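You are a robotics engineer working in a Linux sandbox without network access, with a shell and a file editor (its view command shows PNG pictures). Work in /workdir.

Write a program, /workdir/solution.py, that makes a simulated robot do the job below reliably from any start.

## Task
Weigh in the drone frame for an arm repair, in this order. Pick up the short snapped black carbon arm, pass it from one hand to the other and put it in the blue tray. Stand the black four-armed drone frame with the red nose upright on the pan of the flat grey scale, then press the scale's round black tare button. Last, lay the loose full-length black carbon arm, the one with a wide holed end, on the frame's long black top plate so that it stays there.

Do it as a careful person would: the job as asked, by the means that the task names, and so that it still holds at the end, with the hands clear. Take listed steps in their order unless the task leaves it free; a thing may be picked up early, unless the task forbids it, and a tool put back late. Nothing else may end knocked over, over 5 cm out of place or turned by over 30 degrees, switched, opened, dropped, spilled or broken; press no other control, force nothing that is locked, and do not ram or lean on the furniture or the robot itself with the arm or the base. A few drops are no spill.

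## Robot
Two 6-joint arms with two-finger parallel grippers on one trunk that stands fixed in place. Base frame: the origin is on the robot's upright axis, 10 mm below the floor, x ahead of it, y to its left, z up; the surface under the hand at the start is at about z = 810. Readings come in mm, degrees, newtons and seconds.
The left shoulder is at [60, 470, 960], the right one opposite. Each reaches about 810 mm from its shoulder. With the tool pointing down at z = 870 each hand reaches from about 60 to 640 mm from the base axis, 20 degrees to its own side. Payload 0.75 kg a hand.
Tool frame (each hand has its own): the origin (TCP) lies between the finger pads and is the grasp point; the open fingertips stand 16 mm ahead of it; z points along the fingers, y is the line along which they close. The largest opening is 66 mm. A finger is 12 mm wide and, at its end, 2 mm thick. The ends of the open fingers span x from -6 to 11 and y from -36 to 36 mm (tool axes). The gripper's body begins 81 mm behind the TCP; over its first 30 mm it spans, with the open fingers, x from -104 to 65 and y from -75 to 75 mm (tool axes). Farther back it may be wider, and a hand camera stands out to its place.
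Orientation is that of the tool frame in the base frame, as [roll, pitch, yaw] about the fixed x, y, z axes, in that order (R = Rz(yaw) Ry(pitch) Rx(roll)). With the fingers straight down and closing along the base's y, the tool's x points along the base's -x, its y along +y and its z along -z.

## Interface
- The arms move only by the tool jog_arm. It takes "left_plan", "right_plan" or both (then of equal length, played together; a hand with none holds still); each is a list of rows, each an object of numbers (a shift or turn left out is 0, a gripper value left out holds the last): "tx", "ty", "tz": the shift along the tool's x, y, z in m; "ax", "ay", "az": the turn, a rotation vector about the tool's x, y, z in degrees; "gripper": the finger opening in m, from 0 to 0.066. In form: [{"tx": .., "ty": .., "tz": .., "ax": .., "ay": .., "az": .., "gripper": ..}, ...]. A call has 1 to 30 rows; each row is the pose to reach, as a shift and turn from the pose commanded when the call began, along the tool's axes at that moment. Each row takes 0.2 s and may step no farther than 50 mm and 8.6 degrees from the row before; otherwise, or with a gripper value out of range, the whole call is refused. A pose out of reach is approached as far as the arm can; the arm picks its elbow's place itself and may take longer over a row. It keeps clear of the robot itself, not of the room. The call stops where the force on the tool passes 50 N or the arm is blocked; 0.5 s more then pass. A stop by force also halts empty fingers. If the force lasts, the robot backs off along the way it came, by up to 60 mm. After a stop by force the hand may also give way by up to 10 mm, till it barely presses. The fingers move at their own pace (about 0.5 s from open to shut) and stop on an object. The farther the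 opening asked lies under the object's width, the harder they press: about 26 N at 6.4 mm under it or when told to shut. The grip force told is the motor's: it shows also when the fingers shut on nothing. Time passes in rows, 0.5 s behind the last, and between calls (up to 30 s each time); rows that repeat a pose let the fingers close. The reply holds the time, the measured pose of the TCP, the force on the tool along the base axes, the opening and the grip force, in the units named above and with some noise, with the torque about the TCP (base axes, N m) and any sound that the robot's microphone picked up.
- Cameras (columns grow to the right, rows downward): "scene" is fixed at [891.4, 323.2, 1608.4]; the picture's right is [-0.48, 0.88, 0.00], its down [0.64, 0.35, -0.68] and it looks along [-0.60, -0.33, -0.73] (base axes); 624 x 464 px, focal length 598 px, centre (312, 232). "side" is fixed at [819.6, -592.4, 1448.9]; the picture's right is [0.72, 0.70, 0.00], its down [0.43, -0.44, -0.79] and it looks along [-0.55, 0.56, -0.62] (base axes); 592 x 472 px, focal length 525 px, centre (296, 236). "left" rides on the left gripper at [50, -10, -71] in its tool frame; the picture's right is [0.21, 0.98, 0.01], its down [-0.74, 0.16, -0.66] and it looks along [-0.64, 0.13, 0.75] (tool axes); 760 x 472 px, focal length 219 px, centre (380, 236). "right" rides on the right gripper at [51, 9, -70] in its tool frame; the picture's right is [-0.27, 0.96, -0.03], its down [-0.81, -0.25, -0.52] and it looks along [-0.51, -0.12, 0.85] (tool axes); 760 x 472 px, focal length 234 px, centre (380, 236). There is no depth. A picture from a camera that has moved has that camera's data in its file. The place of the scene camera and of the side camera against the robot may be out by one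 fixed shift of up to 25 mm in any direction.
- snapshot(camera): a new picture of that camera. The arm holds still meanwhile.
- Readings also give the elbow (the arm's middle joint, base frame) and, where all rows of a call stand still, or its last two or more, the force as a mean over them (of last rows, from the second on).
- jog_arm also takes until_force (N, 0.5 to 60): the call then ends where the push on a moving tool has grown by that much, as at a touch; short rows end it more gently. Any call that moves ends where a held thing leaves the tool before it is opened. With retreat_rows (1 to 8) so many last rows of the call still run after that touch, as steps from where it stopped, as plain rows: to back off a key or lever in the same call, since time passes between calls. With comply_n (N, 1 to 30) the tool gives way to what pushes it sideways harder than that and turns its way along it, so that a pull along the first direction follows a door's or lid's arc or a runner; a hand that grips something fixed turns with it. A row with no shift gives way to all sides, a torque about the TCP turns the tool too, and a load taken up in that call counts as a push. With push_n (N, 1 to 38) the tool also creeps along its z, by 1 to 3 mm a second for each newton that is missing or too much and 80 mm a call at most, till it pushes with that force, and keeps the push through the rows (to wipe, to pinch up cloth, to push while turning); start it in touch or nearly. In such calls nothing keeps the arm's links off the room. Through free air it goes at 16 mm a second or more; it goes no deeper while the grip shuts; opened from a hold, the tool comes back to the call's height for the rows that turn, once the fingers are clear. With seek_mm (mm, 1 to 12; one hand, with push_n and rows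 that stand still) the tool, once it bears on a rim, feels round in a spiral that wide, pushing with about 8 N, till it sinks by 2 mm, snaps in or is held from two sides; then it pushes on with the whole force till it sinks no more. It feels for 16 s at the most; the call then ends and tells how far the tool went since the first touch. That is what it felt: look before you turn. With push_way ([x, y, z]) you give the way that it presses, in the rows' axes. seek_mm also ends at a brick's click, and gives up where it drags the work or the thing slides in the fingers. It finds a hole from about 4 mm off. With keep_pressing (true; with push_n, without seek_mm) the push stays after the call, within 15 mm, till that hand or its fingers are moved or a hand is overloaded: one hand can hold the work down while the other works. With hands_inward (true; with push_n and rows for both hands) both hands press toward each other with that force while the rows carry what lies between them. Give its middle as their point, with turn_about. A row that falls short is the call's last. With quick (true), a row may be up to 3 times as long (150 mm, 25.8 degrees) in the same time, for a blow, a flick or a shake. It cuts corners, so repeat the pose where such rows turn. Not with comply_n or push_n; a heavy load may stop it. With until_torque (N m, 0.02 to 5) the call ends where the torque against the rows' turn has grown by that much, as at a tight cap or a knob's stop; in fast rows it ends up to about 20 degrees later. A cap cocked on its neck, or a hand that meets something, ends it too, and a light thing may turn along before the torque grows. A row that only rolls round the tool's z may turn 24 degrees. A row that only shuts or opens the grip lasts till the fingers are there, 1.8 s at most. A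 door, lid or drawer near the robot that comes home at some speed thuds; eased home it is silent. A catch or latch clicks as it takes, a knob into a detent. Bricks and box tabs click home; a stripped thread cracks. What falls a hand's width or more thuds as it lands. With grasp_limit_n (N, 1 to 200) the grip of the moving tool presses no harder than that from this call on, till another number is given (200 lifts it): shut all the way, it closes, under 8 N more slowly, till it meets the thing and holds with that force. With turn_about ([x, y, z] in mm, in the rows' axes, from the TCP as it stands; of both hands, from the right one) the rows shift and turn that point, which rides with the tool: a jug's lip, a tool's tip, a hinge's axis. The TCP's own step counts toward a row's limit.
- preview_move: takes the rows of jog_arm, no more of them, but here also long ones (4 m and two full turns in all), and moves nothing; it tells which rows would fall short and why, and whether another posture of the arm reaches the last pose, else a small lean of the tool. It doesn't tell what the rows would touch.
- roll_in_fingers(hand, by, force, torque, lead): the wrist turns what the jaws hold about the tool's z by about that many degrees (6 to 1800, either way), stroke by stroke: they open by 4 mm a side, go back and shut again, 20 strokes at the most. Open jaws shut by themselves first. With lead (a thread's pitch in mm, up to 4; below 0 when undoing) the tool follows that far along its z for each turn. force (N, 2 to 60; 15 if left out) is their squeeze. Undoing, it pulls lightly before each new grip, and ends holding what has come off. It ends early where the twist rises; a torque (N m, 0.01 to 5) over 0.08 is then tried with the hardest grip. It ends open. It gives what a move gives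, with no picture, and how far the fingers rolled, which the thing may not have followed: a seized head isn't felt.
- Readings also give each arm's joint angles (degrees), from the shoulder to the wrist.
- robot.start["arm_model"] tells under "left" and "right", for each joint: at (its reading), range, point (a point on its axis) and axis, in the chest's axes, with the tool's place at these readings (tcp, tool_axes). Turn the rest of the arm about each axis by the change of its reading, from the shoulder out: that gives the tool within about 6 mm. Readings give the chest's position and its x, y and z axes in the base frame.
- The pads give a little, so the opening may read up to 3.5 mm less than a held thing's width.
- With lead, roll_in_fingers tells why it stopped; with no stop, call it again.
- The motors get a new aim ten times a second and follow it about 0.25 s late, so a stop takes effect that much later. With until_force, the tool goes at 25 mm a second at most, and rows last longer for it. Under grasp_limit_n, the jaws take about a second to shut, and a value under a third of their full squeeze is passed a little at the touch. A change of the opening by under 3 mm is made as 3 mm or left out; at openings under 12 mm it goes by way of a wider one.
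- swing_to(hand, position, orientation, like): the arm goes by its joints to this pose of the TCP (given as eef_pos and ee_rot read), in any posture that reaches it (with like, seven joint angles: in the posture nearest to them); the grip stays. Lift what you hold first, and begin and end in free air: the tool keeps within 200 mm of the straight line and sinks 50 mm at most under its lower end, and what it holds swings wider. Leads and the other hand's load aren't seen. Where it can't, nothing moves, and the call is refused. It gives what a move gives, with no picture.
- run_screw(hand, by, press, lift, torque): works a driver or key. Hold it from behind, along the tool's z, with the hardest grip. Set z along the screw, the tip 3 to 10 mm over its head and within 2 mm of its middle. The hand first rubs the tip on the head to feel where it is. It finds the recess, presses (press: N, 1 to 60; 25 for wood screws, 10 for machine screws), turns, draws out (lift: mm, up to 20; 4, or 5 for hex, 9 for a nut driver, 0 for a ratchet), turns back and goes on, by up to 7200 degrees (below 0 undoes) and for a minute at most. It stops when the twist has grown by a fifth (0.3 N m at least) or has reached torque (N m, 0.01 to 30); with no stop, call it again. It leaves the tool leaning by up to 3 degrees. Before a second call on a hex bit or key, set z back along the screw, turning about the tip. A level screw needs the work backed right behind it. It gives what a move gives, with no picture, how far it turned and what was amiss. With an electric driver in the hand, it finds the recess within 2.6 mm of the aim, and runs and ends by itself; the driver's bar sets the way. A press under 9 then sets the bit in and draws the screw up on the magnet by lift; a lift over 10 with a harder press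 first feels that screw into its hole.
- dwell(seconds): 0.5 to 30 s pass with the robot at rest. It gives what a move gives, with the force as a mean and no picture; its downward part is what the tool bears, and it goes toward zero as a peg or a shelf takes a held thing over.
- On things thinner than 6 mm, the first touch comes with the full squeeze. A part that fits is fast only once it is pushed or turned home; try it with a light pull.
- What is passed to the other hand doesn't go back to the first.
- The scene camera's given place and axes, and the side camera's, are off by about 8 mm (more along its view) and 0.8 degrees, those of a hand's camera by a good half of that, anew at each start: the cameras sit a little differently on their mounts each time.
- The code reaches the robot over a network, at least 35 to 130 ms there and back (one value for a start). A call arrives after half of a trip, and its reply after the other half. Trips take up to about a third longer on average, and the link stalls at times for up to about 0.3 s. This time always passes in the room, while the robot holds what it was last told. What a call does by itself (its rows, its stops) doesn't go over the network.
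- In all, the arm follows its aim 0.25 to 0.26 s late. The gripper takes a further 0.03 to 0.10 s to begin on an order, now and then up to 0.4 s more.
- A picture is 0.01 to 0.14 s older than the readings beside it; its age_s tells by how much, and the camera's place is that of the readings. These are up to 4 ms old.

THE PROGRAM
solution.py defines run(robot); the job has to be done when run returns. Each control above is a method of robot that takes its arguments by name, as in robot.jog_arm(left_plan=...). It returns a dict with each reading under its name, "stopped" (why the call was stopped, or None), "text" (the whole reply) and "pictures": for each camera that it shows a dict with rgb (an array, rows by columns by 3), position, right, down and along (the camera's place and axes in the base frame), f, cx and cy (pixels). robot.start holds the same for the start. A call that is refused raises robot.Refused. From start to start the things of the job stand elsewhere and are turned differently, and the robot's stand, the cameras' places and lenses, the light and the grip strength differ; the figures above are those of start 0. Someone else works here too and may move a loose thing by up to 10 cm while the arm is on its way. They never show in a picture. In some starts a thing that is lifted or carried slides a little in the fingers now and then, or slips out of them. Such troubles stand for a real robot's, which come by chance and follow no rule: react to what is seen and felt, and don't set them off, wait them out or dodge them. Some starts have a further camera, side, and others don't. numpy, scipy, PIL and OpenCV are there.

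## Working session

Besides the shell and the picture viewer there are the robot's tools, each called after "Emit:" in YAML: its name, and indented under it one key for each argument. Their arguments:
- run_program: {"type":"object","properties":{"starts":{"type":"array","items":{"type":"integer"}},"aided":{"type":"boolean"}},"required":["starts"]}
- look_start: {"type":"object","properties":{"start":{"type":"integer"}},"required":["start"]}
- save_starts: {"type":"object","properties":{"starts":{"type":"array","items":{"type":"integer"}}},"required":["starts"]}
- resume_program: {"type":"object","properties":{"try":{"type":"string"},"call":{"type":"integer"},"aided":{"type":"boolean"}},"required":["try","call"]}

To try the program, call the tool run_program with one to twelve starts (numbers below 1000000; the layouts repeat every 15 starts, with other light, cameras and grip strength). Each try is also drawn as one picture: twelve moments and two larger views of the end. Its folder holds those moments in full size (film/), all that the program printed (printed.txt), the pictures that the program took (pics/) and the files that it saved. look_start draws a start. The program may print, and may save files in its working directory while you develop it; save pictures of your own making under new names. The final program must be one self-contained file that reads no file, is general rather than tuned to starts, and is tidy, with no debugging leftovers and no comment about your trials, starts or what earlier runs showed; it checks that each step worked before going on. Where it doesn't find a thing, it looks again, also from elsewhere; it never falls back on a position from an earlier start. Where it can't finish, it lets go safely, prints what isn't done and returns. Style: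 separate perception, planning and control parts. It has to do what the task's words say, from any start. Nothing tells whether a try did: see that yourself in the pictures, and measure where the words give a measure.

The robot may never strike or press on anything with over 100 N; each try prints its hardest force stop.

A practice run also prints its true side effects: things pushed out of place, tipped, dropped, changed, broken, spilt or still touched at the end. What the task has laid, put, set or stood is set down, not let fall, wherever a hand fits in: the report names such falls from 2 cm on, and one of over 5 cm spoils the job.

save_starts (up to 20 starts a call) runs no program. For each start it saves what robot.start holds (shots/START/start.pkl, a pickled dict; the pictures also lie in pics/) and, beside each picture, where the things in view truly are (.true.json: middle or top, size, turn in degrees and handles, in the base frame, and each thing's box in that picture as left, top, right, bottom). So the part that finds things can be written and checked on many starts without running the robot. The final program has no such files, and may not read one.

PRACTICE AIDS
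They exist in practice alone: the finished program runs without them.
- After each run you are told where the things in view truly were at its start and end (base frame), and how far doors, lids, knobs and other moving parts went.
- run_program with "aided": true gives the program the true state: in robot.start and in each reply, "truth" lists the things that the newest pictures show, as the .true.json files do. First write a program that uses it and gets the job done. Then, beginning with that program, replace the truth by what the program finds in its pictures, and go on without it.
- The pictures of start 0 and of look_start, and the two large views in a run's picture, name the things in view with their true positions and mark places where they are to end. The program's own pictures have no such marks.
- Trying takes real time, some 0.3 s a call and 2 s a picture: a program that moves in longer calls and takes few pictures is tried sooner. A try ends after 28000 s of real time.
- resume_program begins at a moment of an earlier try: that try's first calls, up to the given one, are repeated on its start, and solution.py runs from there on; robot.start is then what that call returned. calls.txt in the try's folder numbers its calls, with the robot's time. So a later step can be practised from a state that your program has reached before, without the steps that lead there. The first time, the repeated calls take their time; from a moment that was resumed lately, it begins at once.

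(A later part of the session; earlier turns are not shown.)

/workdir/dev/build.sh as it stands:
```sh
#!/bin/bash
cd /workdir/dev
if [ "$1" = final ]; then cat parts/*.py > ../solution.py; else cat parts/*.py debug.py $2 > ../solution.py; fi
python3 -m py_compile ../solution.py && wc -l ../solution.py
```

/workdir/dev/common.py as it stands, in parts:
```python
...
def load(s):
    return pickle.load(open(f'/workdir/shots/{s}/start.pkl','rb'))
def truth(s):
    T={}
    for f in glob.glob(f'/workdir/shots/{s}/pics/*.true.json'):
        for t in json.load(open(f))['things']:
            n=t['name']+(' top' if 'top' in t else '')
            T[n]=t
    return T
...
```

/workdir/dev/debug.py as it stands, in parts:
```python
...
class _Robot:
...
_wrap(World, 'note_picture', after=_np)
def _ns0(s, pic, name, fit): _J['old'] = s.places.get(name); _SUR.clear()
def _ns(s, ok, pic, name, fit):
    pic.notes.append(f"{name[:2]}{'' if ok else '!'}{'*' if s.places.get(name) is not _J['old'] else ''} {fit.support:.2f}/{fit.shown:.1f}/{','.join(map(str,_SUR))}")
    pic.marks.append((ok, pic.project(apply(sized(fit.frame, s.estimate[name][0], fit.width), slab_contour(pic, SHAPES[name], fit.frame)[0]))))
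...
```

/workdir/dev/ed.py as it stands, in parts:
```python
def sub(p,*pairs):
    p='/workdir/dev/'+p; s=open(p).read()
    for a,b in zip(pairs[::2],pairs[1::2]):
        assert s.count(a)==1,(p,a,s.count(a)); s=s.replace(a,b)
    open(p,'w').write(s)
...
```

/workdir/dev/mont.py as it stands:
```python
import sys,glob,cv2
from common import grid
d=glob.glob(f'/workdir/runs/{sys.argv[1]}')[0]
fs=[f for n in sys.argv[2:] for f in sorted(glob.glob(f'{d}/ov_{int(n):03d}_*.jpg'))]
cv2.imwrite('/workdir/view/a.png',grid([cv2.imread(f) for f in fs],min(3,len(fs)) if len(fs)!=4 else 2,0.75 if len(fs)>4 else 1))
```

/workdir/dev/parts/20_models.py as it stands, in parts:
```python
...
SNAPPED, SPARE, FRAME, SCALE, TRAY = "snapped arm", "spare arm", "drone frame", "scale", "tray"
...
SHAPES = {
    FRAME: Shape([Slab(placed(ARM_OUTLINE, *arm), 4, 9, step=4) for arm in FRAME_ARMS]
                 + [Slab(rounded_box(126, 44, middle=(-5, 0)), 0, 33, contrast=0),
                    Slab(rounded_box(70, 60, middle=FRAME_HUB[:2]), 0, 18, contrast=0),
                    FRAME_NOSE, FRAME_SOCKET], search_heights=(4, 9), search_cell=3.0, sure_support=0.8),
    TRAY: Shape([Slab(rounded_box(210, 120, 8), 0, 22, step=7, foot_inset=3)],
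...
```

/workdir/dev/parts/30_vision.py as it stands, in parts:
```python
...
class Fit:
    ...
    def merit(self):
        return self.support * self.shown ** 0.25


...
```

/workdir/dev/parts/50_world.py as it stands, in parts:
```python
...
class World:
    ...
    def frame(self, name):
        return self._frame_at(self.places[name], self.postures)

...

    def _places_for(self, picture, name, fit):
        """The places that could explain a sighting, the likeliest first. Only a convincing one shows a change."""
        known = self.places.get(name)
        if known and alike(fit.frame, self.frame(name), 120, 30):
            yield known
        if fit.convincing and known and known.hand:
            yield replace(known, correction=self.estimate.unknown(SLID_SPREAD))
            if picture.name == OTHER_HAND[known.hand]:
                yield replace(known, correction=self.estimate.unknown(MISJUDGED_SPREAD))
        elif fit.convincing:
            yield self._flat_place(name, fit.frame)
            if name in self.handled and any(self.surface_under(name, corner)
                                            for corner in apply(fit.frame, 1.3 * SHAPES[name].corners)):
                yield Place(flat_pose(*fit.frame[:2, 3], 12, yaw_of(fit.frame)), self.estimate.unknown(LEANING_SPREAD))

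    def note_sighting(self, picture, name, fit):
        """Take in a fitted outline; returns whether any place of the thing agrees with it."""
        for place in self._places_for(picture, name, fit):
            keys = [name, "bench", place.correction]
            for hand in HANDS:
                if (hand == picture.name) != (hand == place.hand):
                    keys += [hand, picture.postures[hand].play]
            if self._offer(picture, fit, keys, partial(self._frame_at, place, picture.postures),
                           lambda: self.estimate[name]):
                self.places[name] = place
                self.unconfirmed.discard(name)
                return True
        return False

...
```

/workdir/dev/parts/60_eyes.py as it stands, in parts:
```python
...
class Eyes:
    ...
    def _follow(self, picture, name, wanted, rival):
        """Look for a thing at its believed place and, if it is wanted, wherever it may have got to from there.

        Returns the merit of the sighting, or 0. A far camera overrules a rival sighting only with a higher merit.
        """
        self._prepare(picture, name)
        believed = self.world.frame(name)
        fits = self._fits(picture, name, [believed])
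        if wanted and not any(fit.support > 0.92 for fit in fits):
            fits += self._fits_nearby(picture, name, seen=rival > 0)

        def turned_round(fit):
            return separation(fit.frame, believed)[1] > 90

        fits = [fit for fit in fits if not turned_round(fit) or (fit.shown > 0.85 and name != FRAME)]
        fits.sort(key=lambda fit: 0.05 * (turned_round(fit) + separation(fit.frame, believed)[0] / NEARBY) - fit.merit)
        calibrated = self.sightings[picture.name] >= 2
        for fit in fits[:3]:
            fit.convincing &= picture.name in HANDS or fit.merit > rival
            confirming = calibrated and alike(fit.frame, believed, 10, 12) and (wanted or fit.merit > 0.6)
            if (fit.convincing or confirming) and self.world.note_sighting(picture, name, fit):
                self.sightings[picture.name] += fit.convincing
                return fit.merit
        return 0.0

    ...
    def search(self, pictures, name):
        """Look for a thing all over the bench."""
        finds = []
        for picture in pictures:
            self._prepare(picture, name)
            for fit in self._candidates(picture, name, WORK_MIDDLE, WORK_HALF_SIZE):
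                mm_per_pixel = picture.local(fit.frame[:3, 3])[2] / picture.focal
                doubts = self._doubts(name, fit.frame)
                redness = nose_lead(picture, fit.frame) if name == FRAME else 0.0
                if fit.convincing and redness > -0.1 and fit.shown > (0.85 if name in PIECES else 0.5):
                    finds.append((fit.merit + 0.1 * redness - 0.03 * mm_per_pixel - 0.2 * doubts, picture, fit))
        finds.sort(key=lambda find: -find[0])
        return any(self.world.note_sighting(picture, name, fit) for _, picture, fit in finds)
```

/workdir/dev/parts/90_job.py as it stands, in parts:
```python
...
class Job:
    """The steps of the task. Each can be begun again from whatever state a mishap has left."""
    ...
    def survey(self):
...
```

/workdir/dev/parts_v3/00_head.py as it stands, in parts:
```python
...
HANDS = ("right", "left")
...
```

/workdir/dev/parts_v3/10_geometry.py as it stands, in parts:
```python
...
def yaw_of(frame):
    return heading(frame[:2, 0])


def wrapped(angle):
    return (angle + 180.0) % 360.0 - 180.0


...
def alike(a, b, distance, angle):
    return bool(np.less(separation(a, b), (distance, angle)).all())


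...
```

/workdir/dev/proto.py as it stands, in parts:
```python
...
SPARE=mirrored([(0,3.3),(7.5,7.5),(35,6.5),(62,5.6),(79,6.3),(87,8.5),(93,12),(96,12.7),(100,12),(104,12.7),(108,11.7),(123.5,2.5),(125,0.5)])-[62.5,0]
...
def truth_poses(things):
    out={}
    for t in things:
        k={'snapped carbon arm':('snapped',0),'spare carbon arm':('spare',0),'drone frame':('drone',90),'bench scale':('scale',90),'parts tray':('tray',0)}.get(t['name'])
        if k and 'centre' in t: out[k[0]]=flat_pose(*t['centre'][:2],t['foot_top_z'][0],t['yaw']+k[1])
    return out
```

View /workdir/runs/022_start3015/film.png

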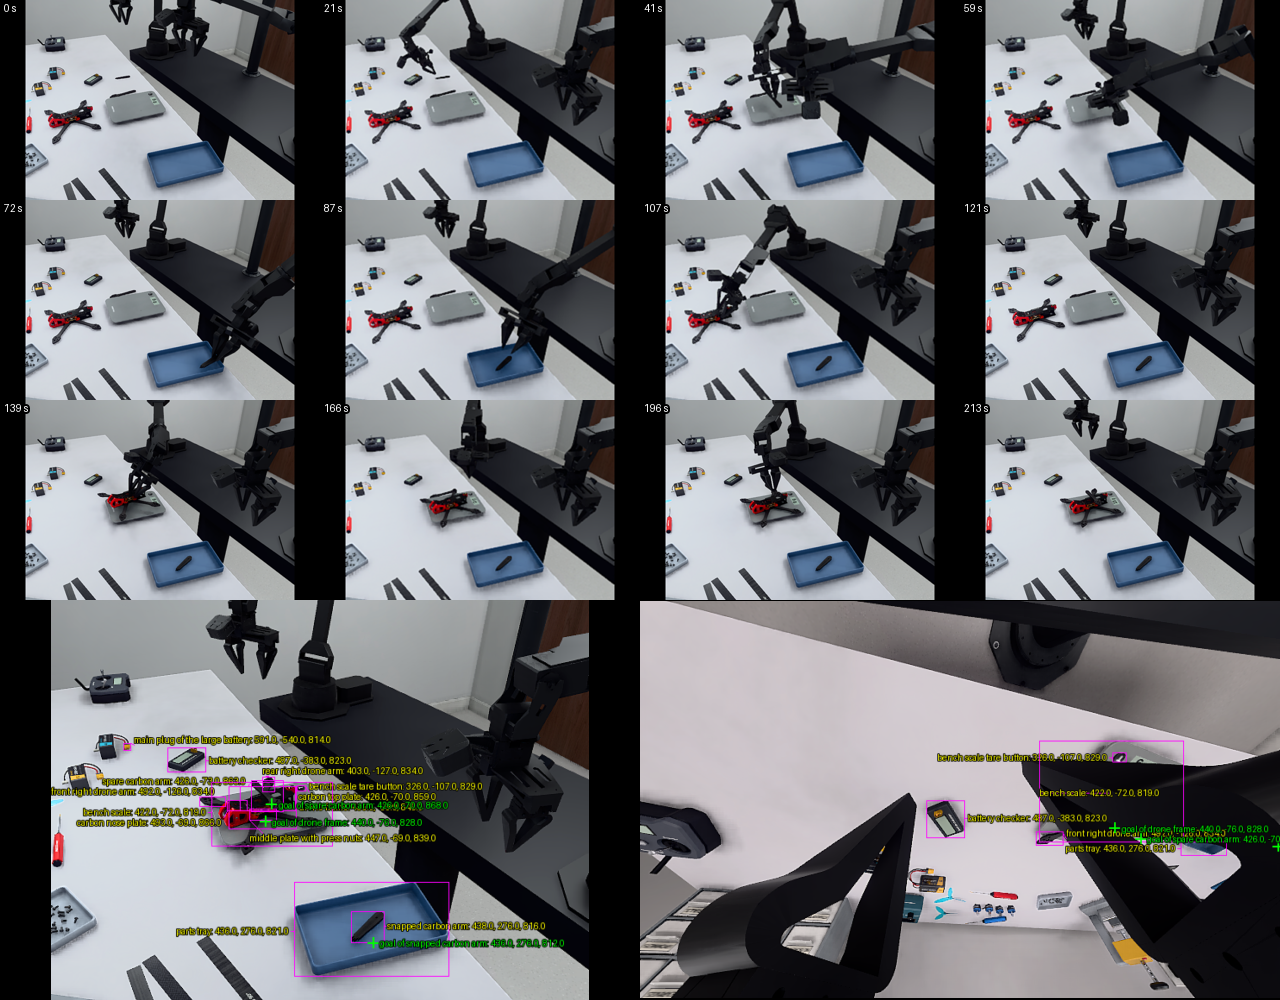

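```bash
cd /workdir/runs; for d in 0*/; do [ -f $d/log.txt ] && awk -v d=$d '/plan drone frame/{p=$4" "$7" "$8" "$9} /miss \[/{m=$0} /GRASP drone/{gsub(/ +/," ",m); print d, $4, p, m}' $d/log.txt; done | cut -c1-150
```

```text
006_start0/ 40.3 right (625.2,-132.0,34.8 y176 t-38,0)  miss [0.2 0.9 1.4] 0.6deg q [ 40. 57. 47. -37. 53. 57.] lagerr [-0.4 0.2 -3.2 0.4 0.9 -0.9]
008_start10/ 41.1 left (610.7,88.1,34.3 y-172 t-45,0)  miss [-0.9 -1.4 0.3] 0.4deg q [ 44. 59. 47. -46. 52. 72.] 
008_start2/ 40.8 left (610.8,38.3,34.1 y-176 t-45,-7)  miss [-1.3 -0.9 -2.6] 0.2deg q [ 44. 59. 48. -39. 41. 67.] 
008_start3/ 40.7 left (606.9,94.7,34.9 y-174 t-38,0)  miss [-0.2 -2.8 -0.5] 0.7deg q [ 43. 59. 45. -33. 51. 65.] 
009_start1/ 39.9 right (611.0,-65.9,34.6 y-173 t-38,0)  miss [-1.2 0.8 -0.7] 0.4deg q [ 43. 58. 48. -32. 45. 52.] 
009_start2/ 40.6 left (612.3,40.0,33.9 y-176 t-45,-7)  miss [ 1.3 -0.3 -0.2] 0.5deg q [ 44. 60. 47. -39. 41. 66.] 
009_start4/ 40.5 right (619.6,-83.5,34.4 y177 t-45,0)  miss [-0.2 -0. -2.5] 0.4deg q [ 44. 61. 47. -46. 46. 68.] 
009_start5/ 41.8 left (614.0,124.6,35.0 y-170 t-38,0)  miss [0.7 0.5 0.2] 0.2deg q [ 40. 55. 53. -38. 52. 70.] 
009_start6/ 40.0 right (624.5,-107.6,34.4 y-173 t-38,0)  miss [-0.6 0. -3.2] 0.1deg q [ 39. 53. 55. -29. 41. 50.] 
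009_start7/ 39.3 right (615.9,-94.6,34.8 y-175 t-38,0)  miss [ 0.9 -1.5 -3.3] 0.3deg q [ 41. 56. 49. -32. 47. 56.] 
010_start2/ 42.8 left (612.3,40.0,34.0 y-176 t-45,-7)  miss [-0. -1. 0.3] 0.2deg q [ 44. 59. 48. -38. 41. 65.] 
010_start4/ 39.0 right (620.4,-81.9,34.3 y177 t-45,0)  miss [ 1.2 -1.5 -1.7] 0.2deg q [ 44. 60. 47. -47. 45. 69.] 
010_start6/ 40.0 right (640.4,-103.5,34.4 y-173 t-38,0)  miss [ 1.8 -0.3 0.5] 0.6deg q [ 38. 57. 48. -28. 43. 47.] 
010_start7/ 40.5 right (615.2,-94.6,34.8 y-175 t-38,-0)  miss [-0. 0.9 -1.8] 0.4deg q [ 41. 56. 49. -31. 47. 56.] 
010_start8/ 41.8 right (568.7,-27.3,34.3 y-178 t-45,-0)  miss [1.9 0.5 0.6] 0.1deg q [ 52. 60. 46. -48. 49. 70.] 
010_start9/ 40.8 left (556.7,12.6,34.1 y-176 t-45,0)  miss [ 0.3 1.9 -1.9] 0.4deg q [ 54. 61. 43. -49. 57. 76.] 
012_start101/ 41.2 right (571.3,-15.4,34.0 y-176 t-45,0)  miss [ 1.6 0.5 -0.1] 0.3deg q [ 50. 61. 43. -41. 49. 69.] 
012_start102/ 39.7 left (571.7,51.4,34.8 y-178 t-38,0)  miss [-0.8 0.3 -0.9] 0.3deg q [ 48. 54. 52. -34. 52. 67.] 
012_start103/ 41.0 left (617.2,231.4,34.8 y-171 t-20,0)  miss [2.5 1.5 0.6] 0.4deg q [ 26. 47. 62. -12. 52. 40.] 
012_start104/ 40.9 left (599.9,35.7,34.0 y176 t-45,-0)  miss [ 0.3 0.5 -0.9] 0.2deg q [ 48. 65. 36. -41. 52. 62.] 
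012_start105/ 40.3 right (629.4,-124.3,34.8 y176 t-38,0)  miss [ 0.8 -0.4 0.1] 0.8deg q [ 40. 57. 48. -37. 53. 58.] 
012_start106/ 41.8 right (611.9,-73.2,34.7 y-173 t-38,0)  miss [ 1.8 -0.7 2. ] 0.3deg q [ 43. 58. 49. -33. 45. 54.] 
012_start108/ 39.3 left (616.9,87.8,34.7 y-174 t-38,0)  miss [-1.3 1. -2.1] 0.7deg q [ 42. 59. 45. -31. 52. 65.] 
012_start110/ 40.8 left (624.1,135.7,34.8 y-170 t-38,0)  miss [-0.5 2.6 -0.2] 0.7deg q [ 39. 58. 47. -36. 54. 68.] 
012_start114/ 40.3 left (550.7,14.1,33.4 y-175 t-45,-0)  miss [ 0.8 1.9 -1.9] 0.3deg q [ 54. 62. 43. -48. 57. 75.] 
012_start115/ 40.0 left (619.1,89.0,34.2 y-171 t-45,0)  miss [ 0.6 2.2 -1.8] 0.4deg q [ 44. 59. 47. -46. 52. 72.] 
013_start15/ 42.5 right (678.9,-129.1,34.2 y-179 t-45,7)  miss [-0.1 2.4 -0.2] 0.2deg q [ 33. 62. 42. -26. 37. 39.] 
013_start17/ 41.3 left (618.0,56.6,34.1 y-176 t-45,-7)  miss [ 0.7 0.3 -0.6] 0.5deg q [ 44. 59. 48. -40. 41. 66.] 
013_start25/ 40.0 left (610.1,94.2,34.2 y-171 t-45,-0)  miss [ 0.4 1.2 -1. ] 0.3deg q [ 45. 57. 52. -47. 52. 75.] 
014_start18/ 40.2 left (615.2,80.5,34.7 y-174 t-38,0)  miss [0.4 0. 0.8] 0.3deg q [ 42. 59. 44. -32. 52. 65.] 
014_start18/ 41.6 left (580.4,54.4,34.8 y-173 t-38,0)  miss [ 1.2 -0.8 0.7] 0.3deg q [ 47. 58. 47. -34. 54. 71.] 
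014_start18/ 42.4 right (473.5,-41.8,45.4 y-142 t-36,-4)  miss [0.7 0.7 1.4] 0.3deg q [ 50. 38. 83. -28. 28. 29.] 
014_start23/ 41.5 right (559.9,-19.6,34.3 y-178 t-45,0)  miss [1.4 0.5 0.1] 0.4deg q [ 52. 59. 48. -48. 48. 71.] 
014_start23/ 40.3 left (493.6,15.4,47.9 y-177 t-30,-1)  miss [ 0.5 1.8 -1.8] 0.7deg q [ 54. 54. 49. -27. 61. 70.] 
014_start27/ 41.1 left (570.6,62.3,35.2 y-178 t-38,0)  miss [ 0.2 1.1 -0.2] 0.4deg q [ 48. 54. 52. -35. 52. 67.] 
014_start27/ 39.5 left (438.5,58.5,53.7 y-172 t-20,0)  miss [ 0.5 0.4 -0.9] 0.4deg q [ 54. 42. 66. -17. 65. 69.] 
016_start2010/ 41.6 right (627.0,-128.0,34.7 y177 t-38,0)  miss [ 0.9 -0.7 2. ] 0.6deg q [ 40. 57. 48. -37. 53. 57.] 
020_start3000/ 41.0 right (622.5,-117.6,34.9 y176 t-38,0)  miss [ 0.2 -0.3 -0.9] 0.6deg q [ 40. 57. 48. -37. 53. 57.] 
020_start3012/ 41.8 left (572.6,54.0,34.9 y-178 t-38,0)  miss [ 0.3 -0.9 2.6] 0.6deg q [ 48. 54. 52. -34. 52. 67.] 
020_start3013/ 39.0 left (618.3,237.2,34.6 y-170 t-20,-0)  miss [-0.7 0.8 -1.6] 0.1deg q [ 26. 47. 63. -12. 52. 41.] 
020_start3014/ 41.3 left (592.0,29.7,34.0 y175 t-45,-0)  miss [ 0.9 1. -0.9] 0.2deg q [ 48. 64. 38. -42. 51. 62.] 
021_start3012/ 40.3 left (572.2,54.5,34.9 y-178 t-38,0)  miss [-0.2 0.3 1.3] 0.1deg q [ 48. 54. 52. -34. 52. 67.] 
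021_start3015/ 41.0 right (618.7,-120.8,34.9 y176 t-38,0)  miss [ 1.3 -0.4 0.5] 0.4deg q [ 40. 57. 48. -37. 53. 56.] 
021_start3022/ 39.6 right (611.7,-93.6,34.6 y-175 t-38,0)  miss [-0.2 -0.4 -2.7] 0.3deg q [ 41. 56. 49. -31. 47. 56.] 
022_start3015/ 41.9 right (619.1,-121.1,34.8 y177 t-38,0)  miss [ 1.4 -0.9 0.6] 0.4deg q [ 40. 57. 47. -37. 53. 57.] 
022_start3015/ 40.5 right (619.2,-125.6,34.8 y177 t-38,0)  miss [ 1.3 -0.8 1.2] 0.1deg q [ 39. 56. 49. -37. 52. 56.] 
022_start3019/ 40.3 right (600.0,-83.0,34.3 y177 t-45,0)  miss [ 1. -1.3 0.3] 0.3deg q [ 44. 60. 48. -47. 45. 69.] 
022_start3034/ 40.8 right (603.6,-75.2,34.4 y177 t-45,-0)  miss [ 1.5 -0.3 1. ] 0.2deg q [ 44. 60. 47. -47. 46. 68.] 
```

```bash
cd /workdir/dev; ls ../runs/022_start3015/pics | head -80 | tr '\n' ' '; python3 mont.py 022_start3015 64 79
```

```text
000_left.json 000_left.png 000_right.json 000_right.png 000_scene.json 000_scene.png 000_side.json 000_side.png 007_right.json 007_right.png 009_right.json 009_right.png 012_right.json 012_right.png 020_right.json 020_right.png 023_right.json 023_right.png 027_left.json 027_left.png 029_right.json 029_right.png 030_left.json 030_left.png 046_scene.json 046_scene.png 047_side.json 047_side.png 048_left.json 048_left.png 050_scene.json 050_scene.png 051_side.json 051_side.png 052_left.json 052_left.png 063_left.json 063_left.png 070_right.json 070_right.png 072_right.json 072_right.png 081_right.json 081_right.png 087_scene.json 087_scene.png 088_side.json 088_side.png 090_right.json 090_right.png 093_right.json 093_right.png 099_right.json 099_right.png 101_scene.json 101_scene.png 102_side.json 102_side.png 103_right.json 103_right.png 114_right.json 114_right.png 118_right.json 118_right.png 120_right.json 120_right.png 127_right.json 127_right.png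 130_right.json 130_right.png 133_right.json 133_right.png 135_right.json 135_right.png 143_right.json 143_right.png 146_scene.json 146_scene.png 147_side.json 147_side.png 
```

View /workdir/view/a.png

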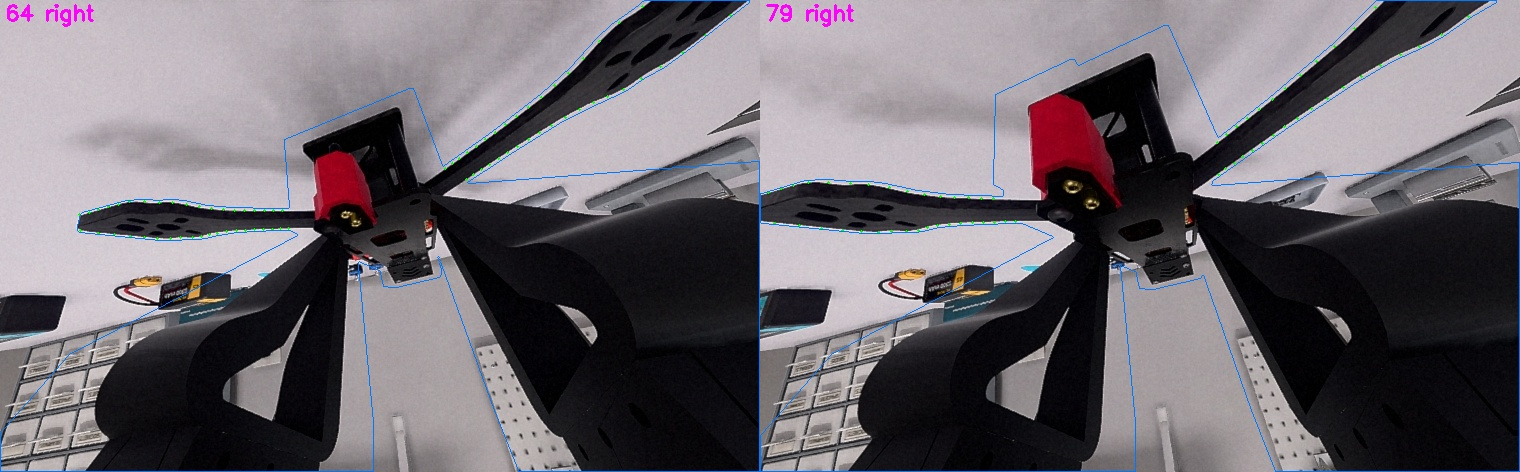

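```bash
cd /workdir/dev; python3 - <<'E'
import pickle
s,R=pickle.load(open('../runs/022_start3015/replies.pkl','rb'))
for k in (61,62,64,65):
    print(k+1,R[k][1]['text'][:900]); print()
E
ls ../runs/022_start3015; sed -n 60,70p ../runs/022_start3015/calls.txt | cut -c1-200
```

```text
62 clock: 111.3
left_eef_pos: [309.4, 363.8, 1013.7]
left_ee_rot: [179.0, 0.6, 156.9]
left_wrist_force: [12.8, -5.9, 4.9]
left_mean force: [12.31, -5.86, 4.82]
left_torque: [0.23, 0.31, -0.01]
left_finger_gap: 65.8
left_gripper_force: 0.0
left_joint angles: [23.8, -16.2, 0.0, 116.0, -1.0, 79.6, 0.8]
left_elbow: [35.9, 480.9, 1264.9]
right_eef_pos: [628.6, -125.1, 845.7]
right_ee_rot: [-172.3, 39.2, -177.6]
right_wrist_force: [-2.1, -1.9, 5.5]
right_mean force: [-0.62, -0.46, 4.19]
right_torque: [0.28, 0.0, -0.07]
right_finger_gap: 41.9
right_gripper_force: 21.2
right_joint angles: [39.6, 56.9, 0.0, 47.4, -37.1, 53.4, 56.6]
right_elbow: [278.9, -289.0, 1074.1]
right joints allow a turn about the tool's z of: [110.0, -230.0]
chest position: [0.1, -0.0, 960.1]
chest axes: [[1.0, 0.0, 0.0], [0.0, 1.0, 0.0], [0.0, 0.0, 1.0]]

63 clock: 112.9
left_eef_pos: [309.4, 363.8, 1013.7]
left_ee_rot: [179.0, 0.6, 156.9]
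left_wrist_force: [12.0, -5.1, 5.4]
left_torque: [0.24, 0.29, -0.05]
left_finger_gap: 65.8
left_gripper_force: 0.1
left_joint angles: [23.8, -16.2, 0.0, 116.0, -1.0, 79.6, 0.8]
left_elbow: [35.9, 480.9, 1264.9]
right_eef_pos: [627.3, -125.2, 869.2]
right_ee_rot: [-172.2, 38.4, -177.4]
right_wrist_force: [-3.3, -2.4, -11.0]
right_torque: [0.11, -0.22, 0.21]
right_finger_gap: 41.9
right_gripper_force: 20.4
right_joint angles: [39.6, 55.4, 0.0, 45.5, -34.9, 56.7, 53.4]
right_elbow: [276.1, -291.0, 1080.9]
right joints allow a turn about the tool's z of: [120.0, -230.0]
chest position: [0.1, -0.0, 960.1]
chest axes: [[1.0, 0.0, 0.0], [0.0, 1.0, 0.0], [0.0, 0.0, 1.0]]

65 clock: 115.0
left_eef_pos: [309.4, 363.8, 1013.7]
left_ee_rot: [179.1, 0.6, 156.9]
left_wrist_force: [2.9, -2.8, 1.5]
left_torque: [0.18, 0.18, 0.01]
left_finger_gap: 65.8
left_gripper_force: 0.1
left_joint angles: [23.7, -16.2, 0.0, 116.0, -1.0, 79.6, 0.8]
left_elbow: [35.9, 480.9, 1264.9]
right_eef_pos: [628.1, -125.5, 892.9]
right_ee_rot: [-172.4, 38.7, -178.0]
right_wrist_force: [-15.9, -13.6, -2.2]
right_torque: [0.16, -0.31, 0.18]
right_finger_gap: 0.0
right_gripper_force: 16.3
right_joint angles: [39.6, 54.2, 0.0, 43.4, -34.1, 59.4, 51.8]
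right_elbow: [274.0, -292.9, 1086.9]
right joints allow a turn about the tool's z of: [120.0, -220.0]
chest position: [0.1, -0.0, 960.1]
chest axes: [[1.0, 0.0, 0.0], [0.0, 1.0, 0.0], [0.0, 0.0, 1.0]]
stopped in row 4 (right hand): the held thing left the tool; the commanded pose is now the measured one

66 clock: 116.6
left_eef_pos: [309.4, 363.8, 1013.7]
left_ee_rot: [179.1, 0.6, 156.9]
left_wrist_force: [2.5, -2.5, 2.0]
left_torque: [0.16, 0.17, 0.0]
left_finger_gap: 65.8
left_gripper_force: 0.0
left_joint angles: [23.7, -16.2, 0.0, 116.0, -1.0, 79.6, 0.8]
left_elbow: [35.9, 480.9, 1264.9]
right_eef_pos: [628.5, -127.0, 938.9]
right_ee_rot: [-173.3, 40.4, -179.0]
right_wrist_force: [-3.7, -3.2, -8.6]
right_torque: [0.12, -0.27, 0.18]
right_finger_gap: 0.0
right_gripper_force: 16.5
right_joint angles: [39.6, 51.2, 0.0, 41.0, -33.6, 62.7, 50.1]
right_elbow: [269.0, -296.9, 1102.1]
right joints allow a turn about the tool's z of: [120.0, -220.0]
chest position: [0.1, -0.0, 960.1]
chest axes: [[1.0, 0.0, 0.0], [0.0, 1.0, 0.0], [0.0, 0.0, 1.0]]

calls.txt
data.pkl
film
film.png
log.txt
ov_000_left.jpg
ov_000_right.jpg
ov_000_scene.jpg
ov_000_side.jpg
ov_005_right.jpg
ov_007_right.jpg
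ov_009_right.jpg
ov_016_right.jpg
ov_018_right.jpg
ov_021_left.jpg
ov_023_right.jpg
ov_024_left.jpg
ov_035_scene.jpg
ov_036_side.jpg
ov_037_left.jpg
ov_039_scene.jpg
ov_040_side.jpg
ov_041_left.jpg
ov_050_left.jpg
ov_055_right.jpg
ov_057_right.jpg
ov_064_right.jpg
ov_069_scene.jpg
ov_070_side.jpg
ov_072_right.jpg
ov_074_right.jpg
ov_079_right.jpg
ov_081_scene.jpg
ov_082_side.jpg
ov_083_right.jpg
ov_093_right.jpg
ov_096_right.jpg
ov_098_right.jpg
ov_104_right.jpg
ov_107_right.jpg
ov_109_right.jpg
ov_111_right.jpg
ov_118_right.jpg
ov_121_scene.jpg
ov_122_side.jpg
ov_123_right.jpg
ov_132_right.jpg
ov_135_scene.jpg
ov_136_side.jpg
pics
printed.txt
replies.pkl
solution.py
60 106.7 s jog_arm
61 107.9 s jog_arm
62 111.3 s jog_arm
63 112.9 s jog_arm
64 112.9 s snapshot
65 115.0 s jog_arm
66 116.6 s jog_arm
67 117.4 s swing_to
68 121.4 s jog_arm
69 121.5 s snapshot
70 121.6 s snapshot
```

```bash
cd /workdir/dev; grep "PIC\|END" ../runs/022_start3034/log.txt | cut -c1-200; grep "PIC.*tr\|END" ../runs/022_start3019/log.txt | cut -c1-250; python3 mont.py 022_start3034 54 100 111 112
```

```text
    #0 PIC scene: tr* 0.98/1.0/1 sp* 0.99/1.0/0 sn* 0.98/1.0/0 dr 0.98/0.9/0 tr 0.98/1.0/0 sc 0.93/1.0/7 sp 0.99/1.0/0 sn 0.99/1.0/0
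    #0 PIC side: dr* 0.98/1.0/0 sc* 0.93/1.0/0 dr 0.98/1.0/0 tr 0.91/1.0/4 sc 0.93/1.0/1 sp 0.99/0.8/1 sn 0.99/1.0/0
    #0 PIC right: fi 0.75/5 sc 0.92/0.7/4 sp 0.98/1.0/1 sn 0.99/1.0/0
    #0 PIC left: fi 0.75/8 tr 0.99/0.5/1 sc 0.95/0.8/3 sp 0.98/0.9/2
PICK snapped arm
    #5 PIC right: fi 0.74/0 sp 0.98/0.9/3 sn 0.96/1.0/15
    #7 PIC right: fi 0.74/0 sp 0.95/0.7/2 sn 0.93/1.0/1
    #16 PIC right: sp 0.97/0.8/5 sn 0.82/0.6/1
    #19 PIC right: dr 0.99/0.2/2 sc! 0.72/0.5/46,31 sn 0.84/0.5/19
    #22 PIC left: fi 0.66/0 dr 0.96/0.9/2 tr 0.90/0.3/15 sc 0.96/0.8/25 sp 0.99/0.3/5 sn 0.93/0.6/10
    #24 PIC right: dr 0.99/0.2/3 sc 0.92/0.5/13 sn 0.91/0.5/7
    #25 PIC left: fi 0.74/0 dr 0.88/0.5/2 sc 0.87/0.7/4 sn 0.91/0.6/2
    #38 PIC scene: dr 0.98/0.9/2 tr 0.99/0.8/1 sc 0.92/1.0/3 sp 0.99/1.0/0 sn 0.99/0.7/3
    #39 PIC left: tr 1.00/0.6/2 sn 0.98/0.7/2
    #49 PIC left: tr 0.98/0.9/9 sn 0.96/1.0/3
PICK drone frame
    #54 PIC right: dr* 0.81/1.0/455,1 sc 0.99/0.2/2
    #56 PIC right: dr 0.94/1.0/1
    #58 PIC right: 
    #59 PIC scene: dr 0.98/0.9/1 tr 0.98/1.0/9 sp 0.99/1.0/0 sn 0.99/1.0/6
    #64 PIC right: dr 0.98/0.5/1
    #67 PIC scene: dr 0.96/0.9/3 tr 0.97/1.0/5 sc* 0.84/0.7/1394,2 sp 0.99/1.0/0 sn 0.99/1.0/2
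    #68 PIC right: dr 0.97/0.5/3 tr 0.98/0.4/1
    #70 PIC scene: dr 0.96/1.0/4 tr 0.98/1.0/4 sc 0.73/0.5/2 sp 0.99/1.0/0 sn 0.99/1.0/1
    #71 PIC right: dr 0.99/0.5/5 sc 1.00/0.1/0 sp 0.99/0.5/2
    #81 PIC right: dr 0.94/0.9/0 sc 0.99/0.3/2 sp 0.98/0.9/2
    #85 PIC right: dr 0.96/0.8/2 tr 0.98/1.0/2 sc 0.89/0.7/2 sp 0.97/0.6/1 sn 0.99/1.0/2
    #87 PIC right: dr 0.87/0.6/1 tr 0.95/0.9/1 sc 0.95/0.7/1 sp 0.98/0.5/2 sn 0.98/1.0/1
    #93 PIC right: dr 0.97/0.6/1 tr 0.98/0.9/1 sc 0.95/0.6/1 sn 0.99/1.0/2
PICK spare arm
    #96 PIC right: dr 0.82/0.7/7 sc 0.95/0.5/11 sp* 0.98/0.9/267,1
    #98 PIC right: dr 0.83/0.6/8 sc 0.92/0.3/7 sp 0.98/1.0/4
    #100 PIC right: dr* 0.81/0.6/221,79,1 sp 0.98/1.0/4
    #108 PIC right: sc 0.85/0.4/4 sp 0.97/0.4/6
    #111 PIC scene: dr* 0.96/0.8/106,2 tr 0.98/1.0/3 sn 0.99/1.0/1
    #112 PIC right: dr 0.95/0.4/5 sc 0.98/0.3/2
    #114 PIC scene: dr 0.96/0.8/1 tr 0.98/1.0/2 sn 0.99/1.0/1
    #115 PIC right: dr 0.90/0.4/2 sc 0.99/0.3/5
    #124 PIC right: dr 0.95/0.6/2 tr 0.99/0.8/2 sc 0.99/0.4/3 sp 0.96/0.4/1 sn 0.98/1.0/0
    #127 PIC scene: dr 0.94/0.9/1 tr 0.98/1.0/2 sc 0.85/0.8/1 sn 0.99/1.0/0
END bench 797.9 arms [ -1.4  -0.3  -0.4   3.    2.    0.2 -21.4  12.3   0.6  -0. ] [  0.7  -0.6  -0.1  -0.9   1.5  -0.1 -13.5  13.2   0.4   0.7] sizes [ 0.6 -0.3] [-0.3 -0.9] [-0.4 -0. ] [ 0.1 -0.9] [
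    #0 PIC scene: dr* 0.98/1.0/0 sc* 0.90/1.0/1 sp* 0.98/1.0/0 sn* 0.97/1.0/0 dr 0.98/1.0/0 tr* 0.93/1.0/32,28 sc 0.90/1.0/1 sp 0.98/1.0/0 sn 0.97/1.0/0
    #0 PIC side: tr* 0.99/1.0/0 dr 0.97/1.0/6 tr 0.99/1.0/13 sc 0.88/1.0/19 sp 0.99/0.8/5 sn 0.99/1.0/6
    #0 PIC left: fi 0.75/4 tr 0.96/0.5/3 sc 0.98/0.8/4 sp 0.98/0.7/3
    #21 PIC left: fi 0.65/0 dr 0.97/0.6/1 tr 0.96/0.3/3 sc 0.94/0.8/5 sp 1.00/0.3/1 sn 0.93/0.7/6
    #35 PIC scene: dr 0.98/1.0/0 tr* 0.88/0.8/82,19 sc 0.91/0.9/6 sp 0.98/1.0/0 sn 0.98/0.7/1
    #36 PIC left: dr 0.97/0.2/9 tr* 0.93/0.6/41,13 sn 0.99/0.6/0
    #46 PIC left: tr 0.99/0.9/3 sn 0.95/1.0/1
    #65 PIC scene: dr 0.96/1.0/8 tr! 0.95/1.0/90,48 sp 0.98/1.0/0 sn 0.98/1.0/1
    #66 PIC right: dr 0.99/0.5/4 tr 0.99/0.4/4
    #68 PIC scene: dr 0.95/0.9/15 tr! 0.94/1.0/114,49 sc* 0.89/0.7/1396,4 sn 0.98/1.0/0
    #71 PIC scene: dr 0.97/0.9/15 tr! 0.94/1.0/119,49 sc 0.88/0.5/9 sp 0.99/0.8/1 sn 0.98/1.0/0
    #85 PIC right: dr 0.97/0.8/1 tr 0.98/0.4/4 sc 0.98/0.6/3 sp 0.98/1.0/4
    #87 PIC right: dr 0.95/0.6/1 tr 0.86/0.3/4 sc 0.97/0.5/2 sp 0.98/0.9/6
    #93 PIC right: dr 0.97/0.9/0 tr 0.94/0.4/1 sc 0.98/0.7/2 sp 0.98/0.5/1
    #111 PIC scene: dr 0.97/0.8/1 tr! 0.94/1.0/128,50 sc 0.90/0.6/3 sn 0.98/1.0/0
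    #123 PIC right: dr 0.95/0.7/1 tr 0.99/0.8/10 sc 0.99/0.5/5 sp 0.96/0.4/1 sn 0.98/1.0/0
    #126 PIC scene: dr 0.97/0.9/1 tr! 0.94/1.0/133,53 sc 0.90/0.6/2 sp 0.99/0.2/2 sn 0.98/1.0/0
END bench 800.8 arms [ -2.   -0.2  -0.4   3.1   1.8   0.1 -29.5   9.4   3.9  -0.2] [  1.4  -0.4   0.1  -1.1   1.8   0.2 -11.   11.2   0.3  -0.2] sizes [ 1.1 -0.3] [-1.3  0.4] [-0.3  0.4] [ 0.4 -1. ] [-0.6  1.9]
```

View /workdir/view/a.png

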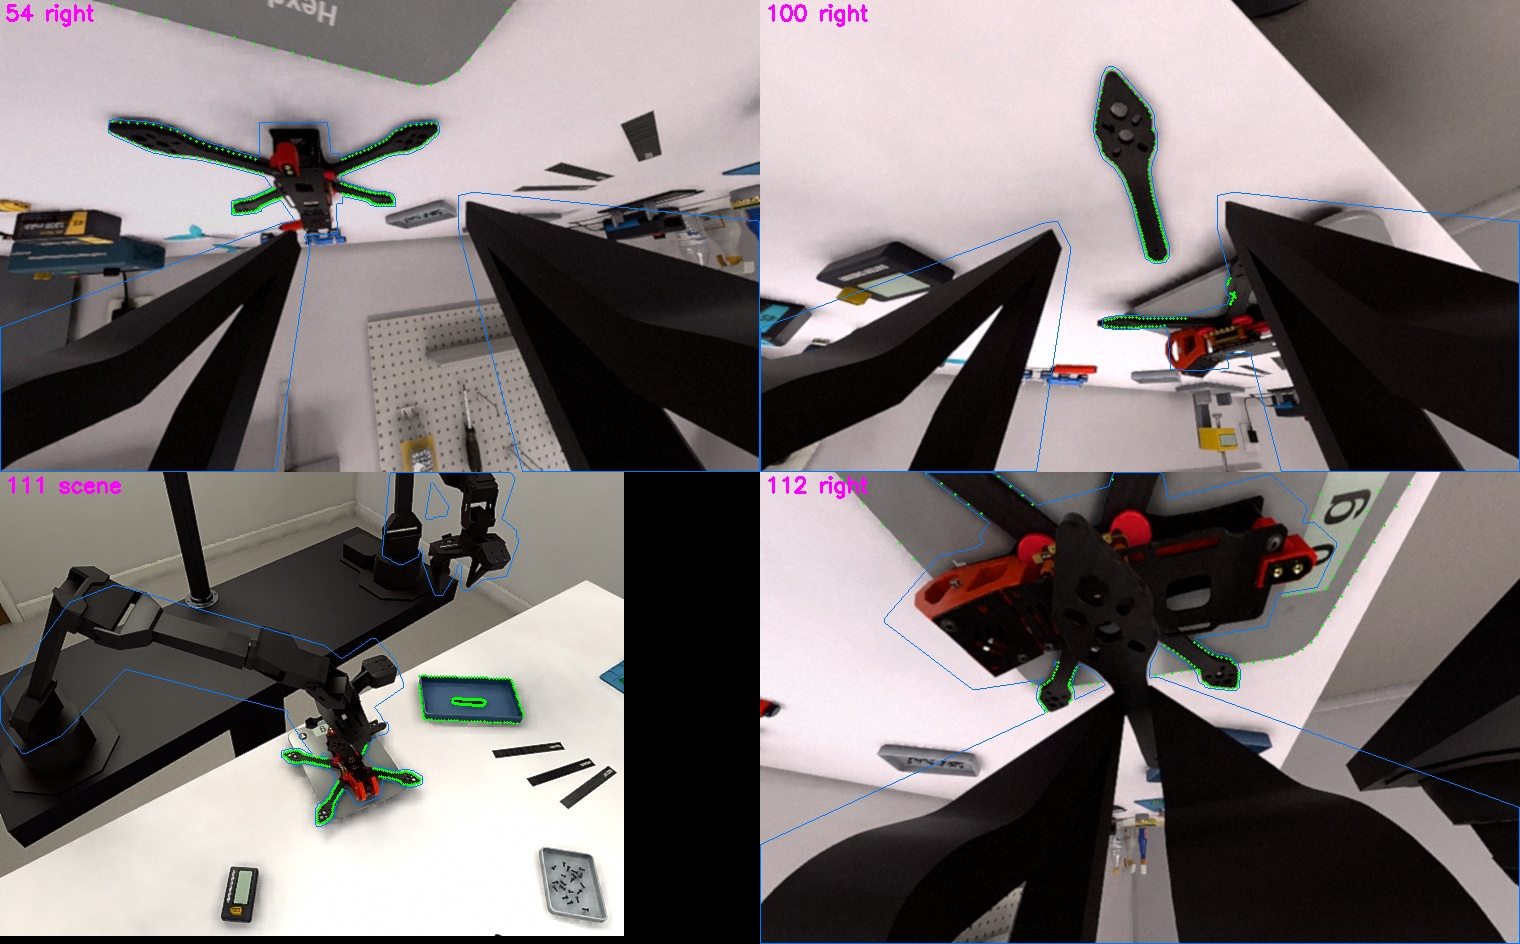

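```bash
cd /workdir/dev; cat > e.py <<'E'
from ed import sub
sub('parts/60_eyes.py',
'''        Returns the merit of the sighting, or 0. A far camera overrules a rival sighting only with a higher merit.
''','''        Returns the merit of the sighting, or 0. To show a change, a chance sighting has to be very good,
        and one from afar has to be better than a rival one.
''')
sub('parts/60_eyes.py',
'''        for fit in fits[:3]:
            fit.convincing &= picture.name in HANDS or fit.merit > rival
            confirming = calibrated and alike(fit.frame, believed, 10, 12) and (wanted or fit.merit > 0.6)
            if (fit.convincing or confirming) and self.world.note_sighting(picture, name, fit):
''','''        bar = max(0.0 if wanted else 0.85, 0.0 if picture.name in HANDS else rival)
        for fit in fits[:3]:
            confirming = calibrated and alike(fit.frame, believed, 10, 12) and (wanted or fit.merit > 0.6)
            decisive = fit.convincing and fit.merit > bar
            if (fit.convincing or confirming) and self.world.note_sighting(picture, name, fit, decisive):
''')
sub('parts/60_eyes.py','''self.world.note_sighting(picture, name, fit) for _''','''self.world.note_sighting(picture, name, fit, decisive=True) for _''')
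sub('parts/50_world.py','''    def _places_for(self, picture, name, fit):
        """The places that could explain a sighting, the likeliest first. Only a convincing one shows a change."""''',
'''    def _places_for(self, picture, name, fit, decisive):
        """The places that could explain a sighting, the likeliest first. Only a decisive one shows a change."""''')
sub('parts/50_world.py','if fit.convincing and known and known.hand:','if decisive and known and known.hand:')
sub('parts/50_world.py','elif fit.convincing:','elif decisive:')
sub('parts/50_world.py','def note_sighting(self, picture, name, fit):','def note_sighting(self, picture, name, fit, decisive):')
sub('parts/50_world.py','in self._places_for(picture, name, fit):','in self._places_for(picture, name, fit, decisive):')
sub('debug.py','def _ns0(s, pic, name, fit):','def _ns0(s, pic, name, fit, *a, **k):')
sub('debug.py','def _ns(s, ok, pic, name, fit):','def _ns(s, ok, pic, name, fit, *a, **k):')
E
python3 e.py; grep -n "note_sighting" mock.py shadow.py
cat > noside.py <<'E'

_ri = _Robot.__init__
def _rinit(s, r): _ri(s, r); s.start = {**r.start, 'pictures': {c: p for c, p in r.start['pictures'].items() if c != 'side'}}
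_Robot.__init__ = _rinit
E
cat > t11.py <<'E'
import sys,time,os,glob
exec(''.join(open(f).read() for f in sorted(glob.glob('/workdir/dev/parts/*.py'))))
from common import load,truth,grid,save
from proto import truth_poses
np.set_printoptions(precision=1,suppress=True,linewidth=200)
S=sorted(int(x) for x in os.listdir('../shots'))
NM=dict(snapped=SNAPPED,spare=SPARE,drone=FRAME,scale=SCALE,tray=TRAY)
class R: pass
for s in S[int(sys.argv[1]):int(sys.argv[2])]:
    r=R(); r.start=st=load(s); W={NM[k]:v for k,v in truth_poses(truth(s).values()).items()}; t=time.time()
    if len(sys.argv)>3: st['pictures'].pop('side',None)
    j=Job(r); j.survey(); w=j.world
    A=np.array([w.frame(n)[:2,3] for n in W if n in w.places]);B=np.array([W[n][:2,3] for n in W if n in w.places])
    A=(A-A.mean(0))@[1,1j];B=(B-B.mean(0))@[1,1j];z=(B*A.conj()).sum();res=abs(A*z/abs(z)-B)
    print(s,len(st['pictures']),'missing',[n for n in SHAPES if n not in w.places],'res',res.max().round(1),[(n,round(wrapped(yaw_of(w.frame(n))-yaw_of(W[n])))) for n in W if n in w.places and n!=TRAY and abs(wrapped(yaw_of(w.frame(n))-yaw_of(W[n])))>5],round(time.time()-t),'s',flush=True)
E
(timeout 550 python3 t11.py 0 20 n > o1.txt & timeout 550 python3 t11.py 20 40 n > o2.txt; wait); cat o1.txt o2.txt | cut -c1-150 | paste - - | column -t -s$'\t'
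```

```text
shadow.py:24:    _n=World.note_sighting
shadow.py:28:    World.note_sighting=nsbash: column: command not found
```

```bash
cd /workdir/dev; cat o1.txt o2.txt | cut -c1-150 | paste - - ; sed -n 22,30p shadow.py
```

```text
0 3 missing [] res 1.1 [] 4 s	1 3 missing [] res 0.9 [] 5 s
2 3 missing ['snapped arm'] res 2.0 [] 5 s	3 3 missing [] res 0.4 [] 5 s
4 3 missing [] res 2.0 [] 4 s	5 3 missing [] res 3.6 [] 5 s
6 3 missing [] res 1.0 [] 5 s	7 3 missing [] res 1.6 [] 4 s
8 3 missing [] res 1.3 [] 4 s	9 3 missing [] res 1.8 [] 6 s
10 3 missing [] res 1.7 [] 4 s	11 3 missing [] res 0.9 [] 4 s
12 3 missing [] res 1.3 [] 4 s	13 3 missing [] res 1.3 [] 5 s
14 3 missing [] res 1.0 [] 5 s	15 3 missing [] res 2.2 [] 4 s
16 3 missing [] res 0.9 [] 4 s	17 3 missing [] res 1.2 [] 5 s
18 3 missing [] res 1.4 [] 4 s	19 3 missing [] res 0.8 [] 4 s
20 3 missing [] res 1.7 [] 4 s	21 3 missing [] res 1.3 [] 5 s
22 3 missing [] res 2.0 [] 4 s	23 3 missing [] res 1.0 [] 5 s
24 3 missing [] res 2.3 [] 5 s	25 3 missing [] res 1.2 [] 5 s
26 3 missing [] res 0.7 [] 4 s	27 3 missing [] res 0.6 [] 5 s
28 3 missing [] res 1.0 [] 5 s	29 3 missing [] res 0.8 [] 4 s
1030 3 missing [] res 4.2 [] 4 s	1031 3 missing [] res 3.1 [] 4 s
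20032 3 missing [] res 2.4 [] 5 s	20033 3 missing [] res 1.0 [] 4 s
300034 3 missing [] res 1.6 [] 4 s	300035 3 missing [] res 2.2 [] 5 s
777036 3 missing [] res 2.9 [] 4 s	777037 3 missing [] res 1.4 [] 5 s
999038 3 missing [] res 0.9 [] 4 s	999039 3 missing [] res 0.9 [] 5 s
    S=[]; _s=Estimator.surprise
    Estimator.surprise=lambda s,e:(S.append(round(_s(s,e))),_s(s,e))[1]
    _n=World.note_sighting
    def ns(s,p,n,f):
        S.clear(); o=s.places.get(n); r=_n(s,p,n,f); T=s.frame(n) if n in s.places else f.frame
        print(calls,p.name,n[:4],r,'*' if s.places.get(n) is not o else '',f'{f.support:.2f}/{f.shown:.2f}',S,T[:3,3],round(yaw_of(T)),'fit',f.frame[:3,3],'bench',round(s.bench,1)); return r
    World.note_sighting=ns
for run in sys.argv[1:]:
    pics={}; line=''; tr={}; calls=0
```

```bash
cd /workdir/dev; sed -i 's/def ns(s,p,n,f):/def ns(s,p,n,f,*a,**k):/; s/r=_n(s,p,n,f);/r=_n(s,p,n,f,*a,**k);/' shadow.py; ./build.sh dev noside.py
```

```text
1916 ../solution.py
```

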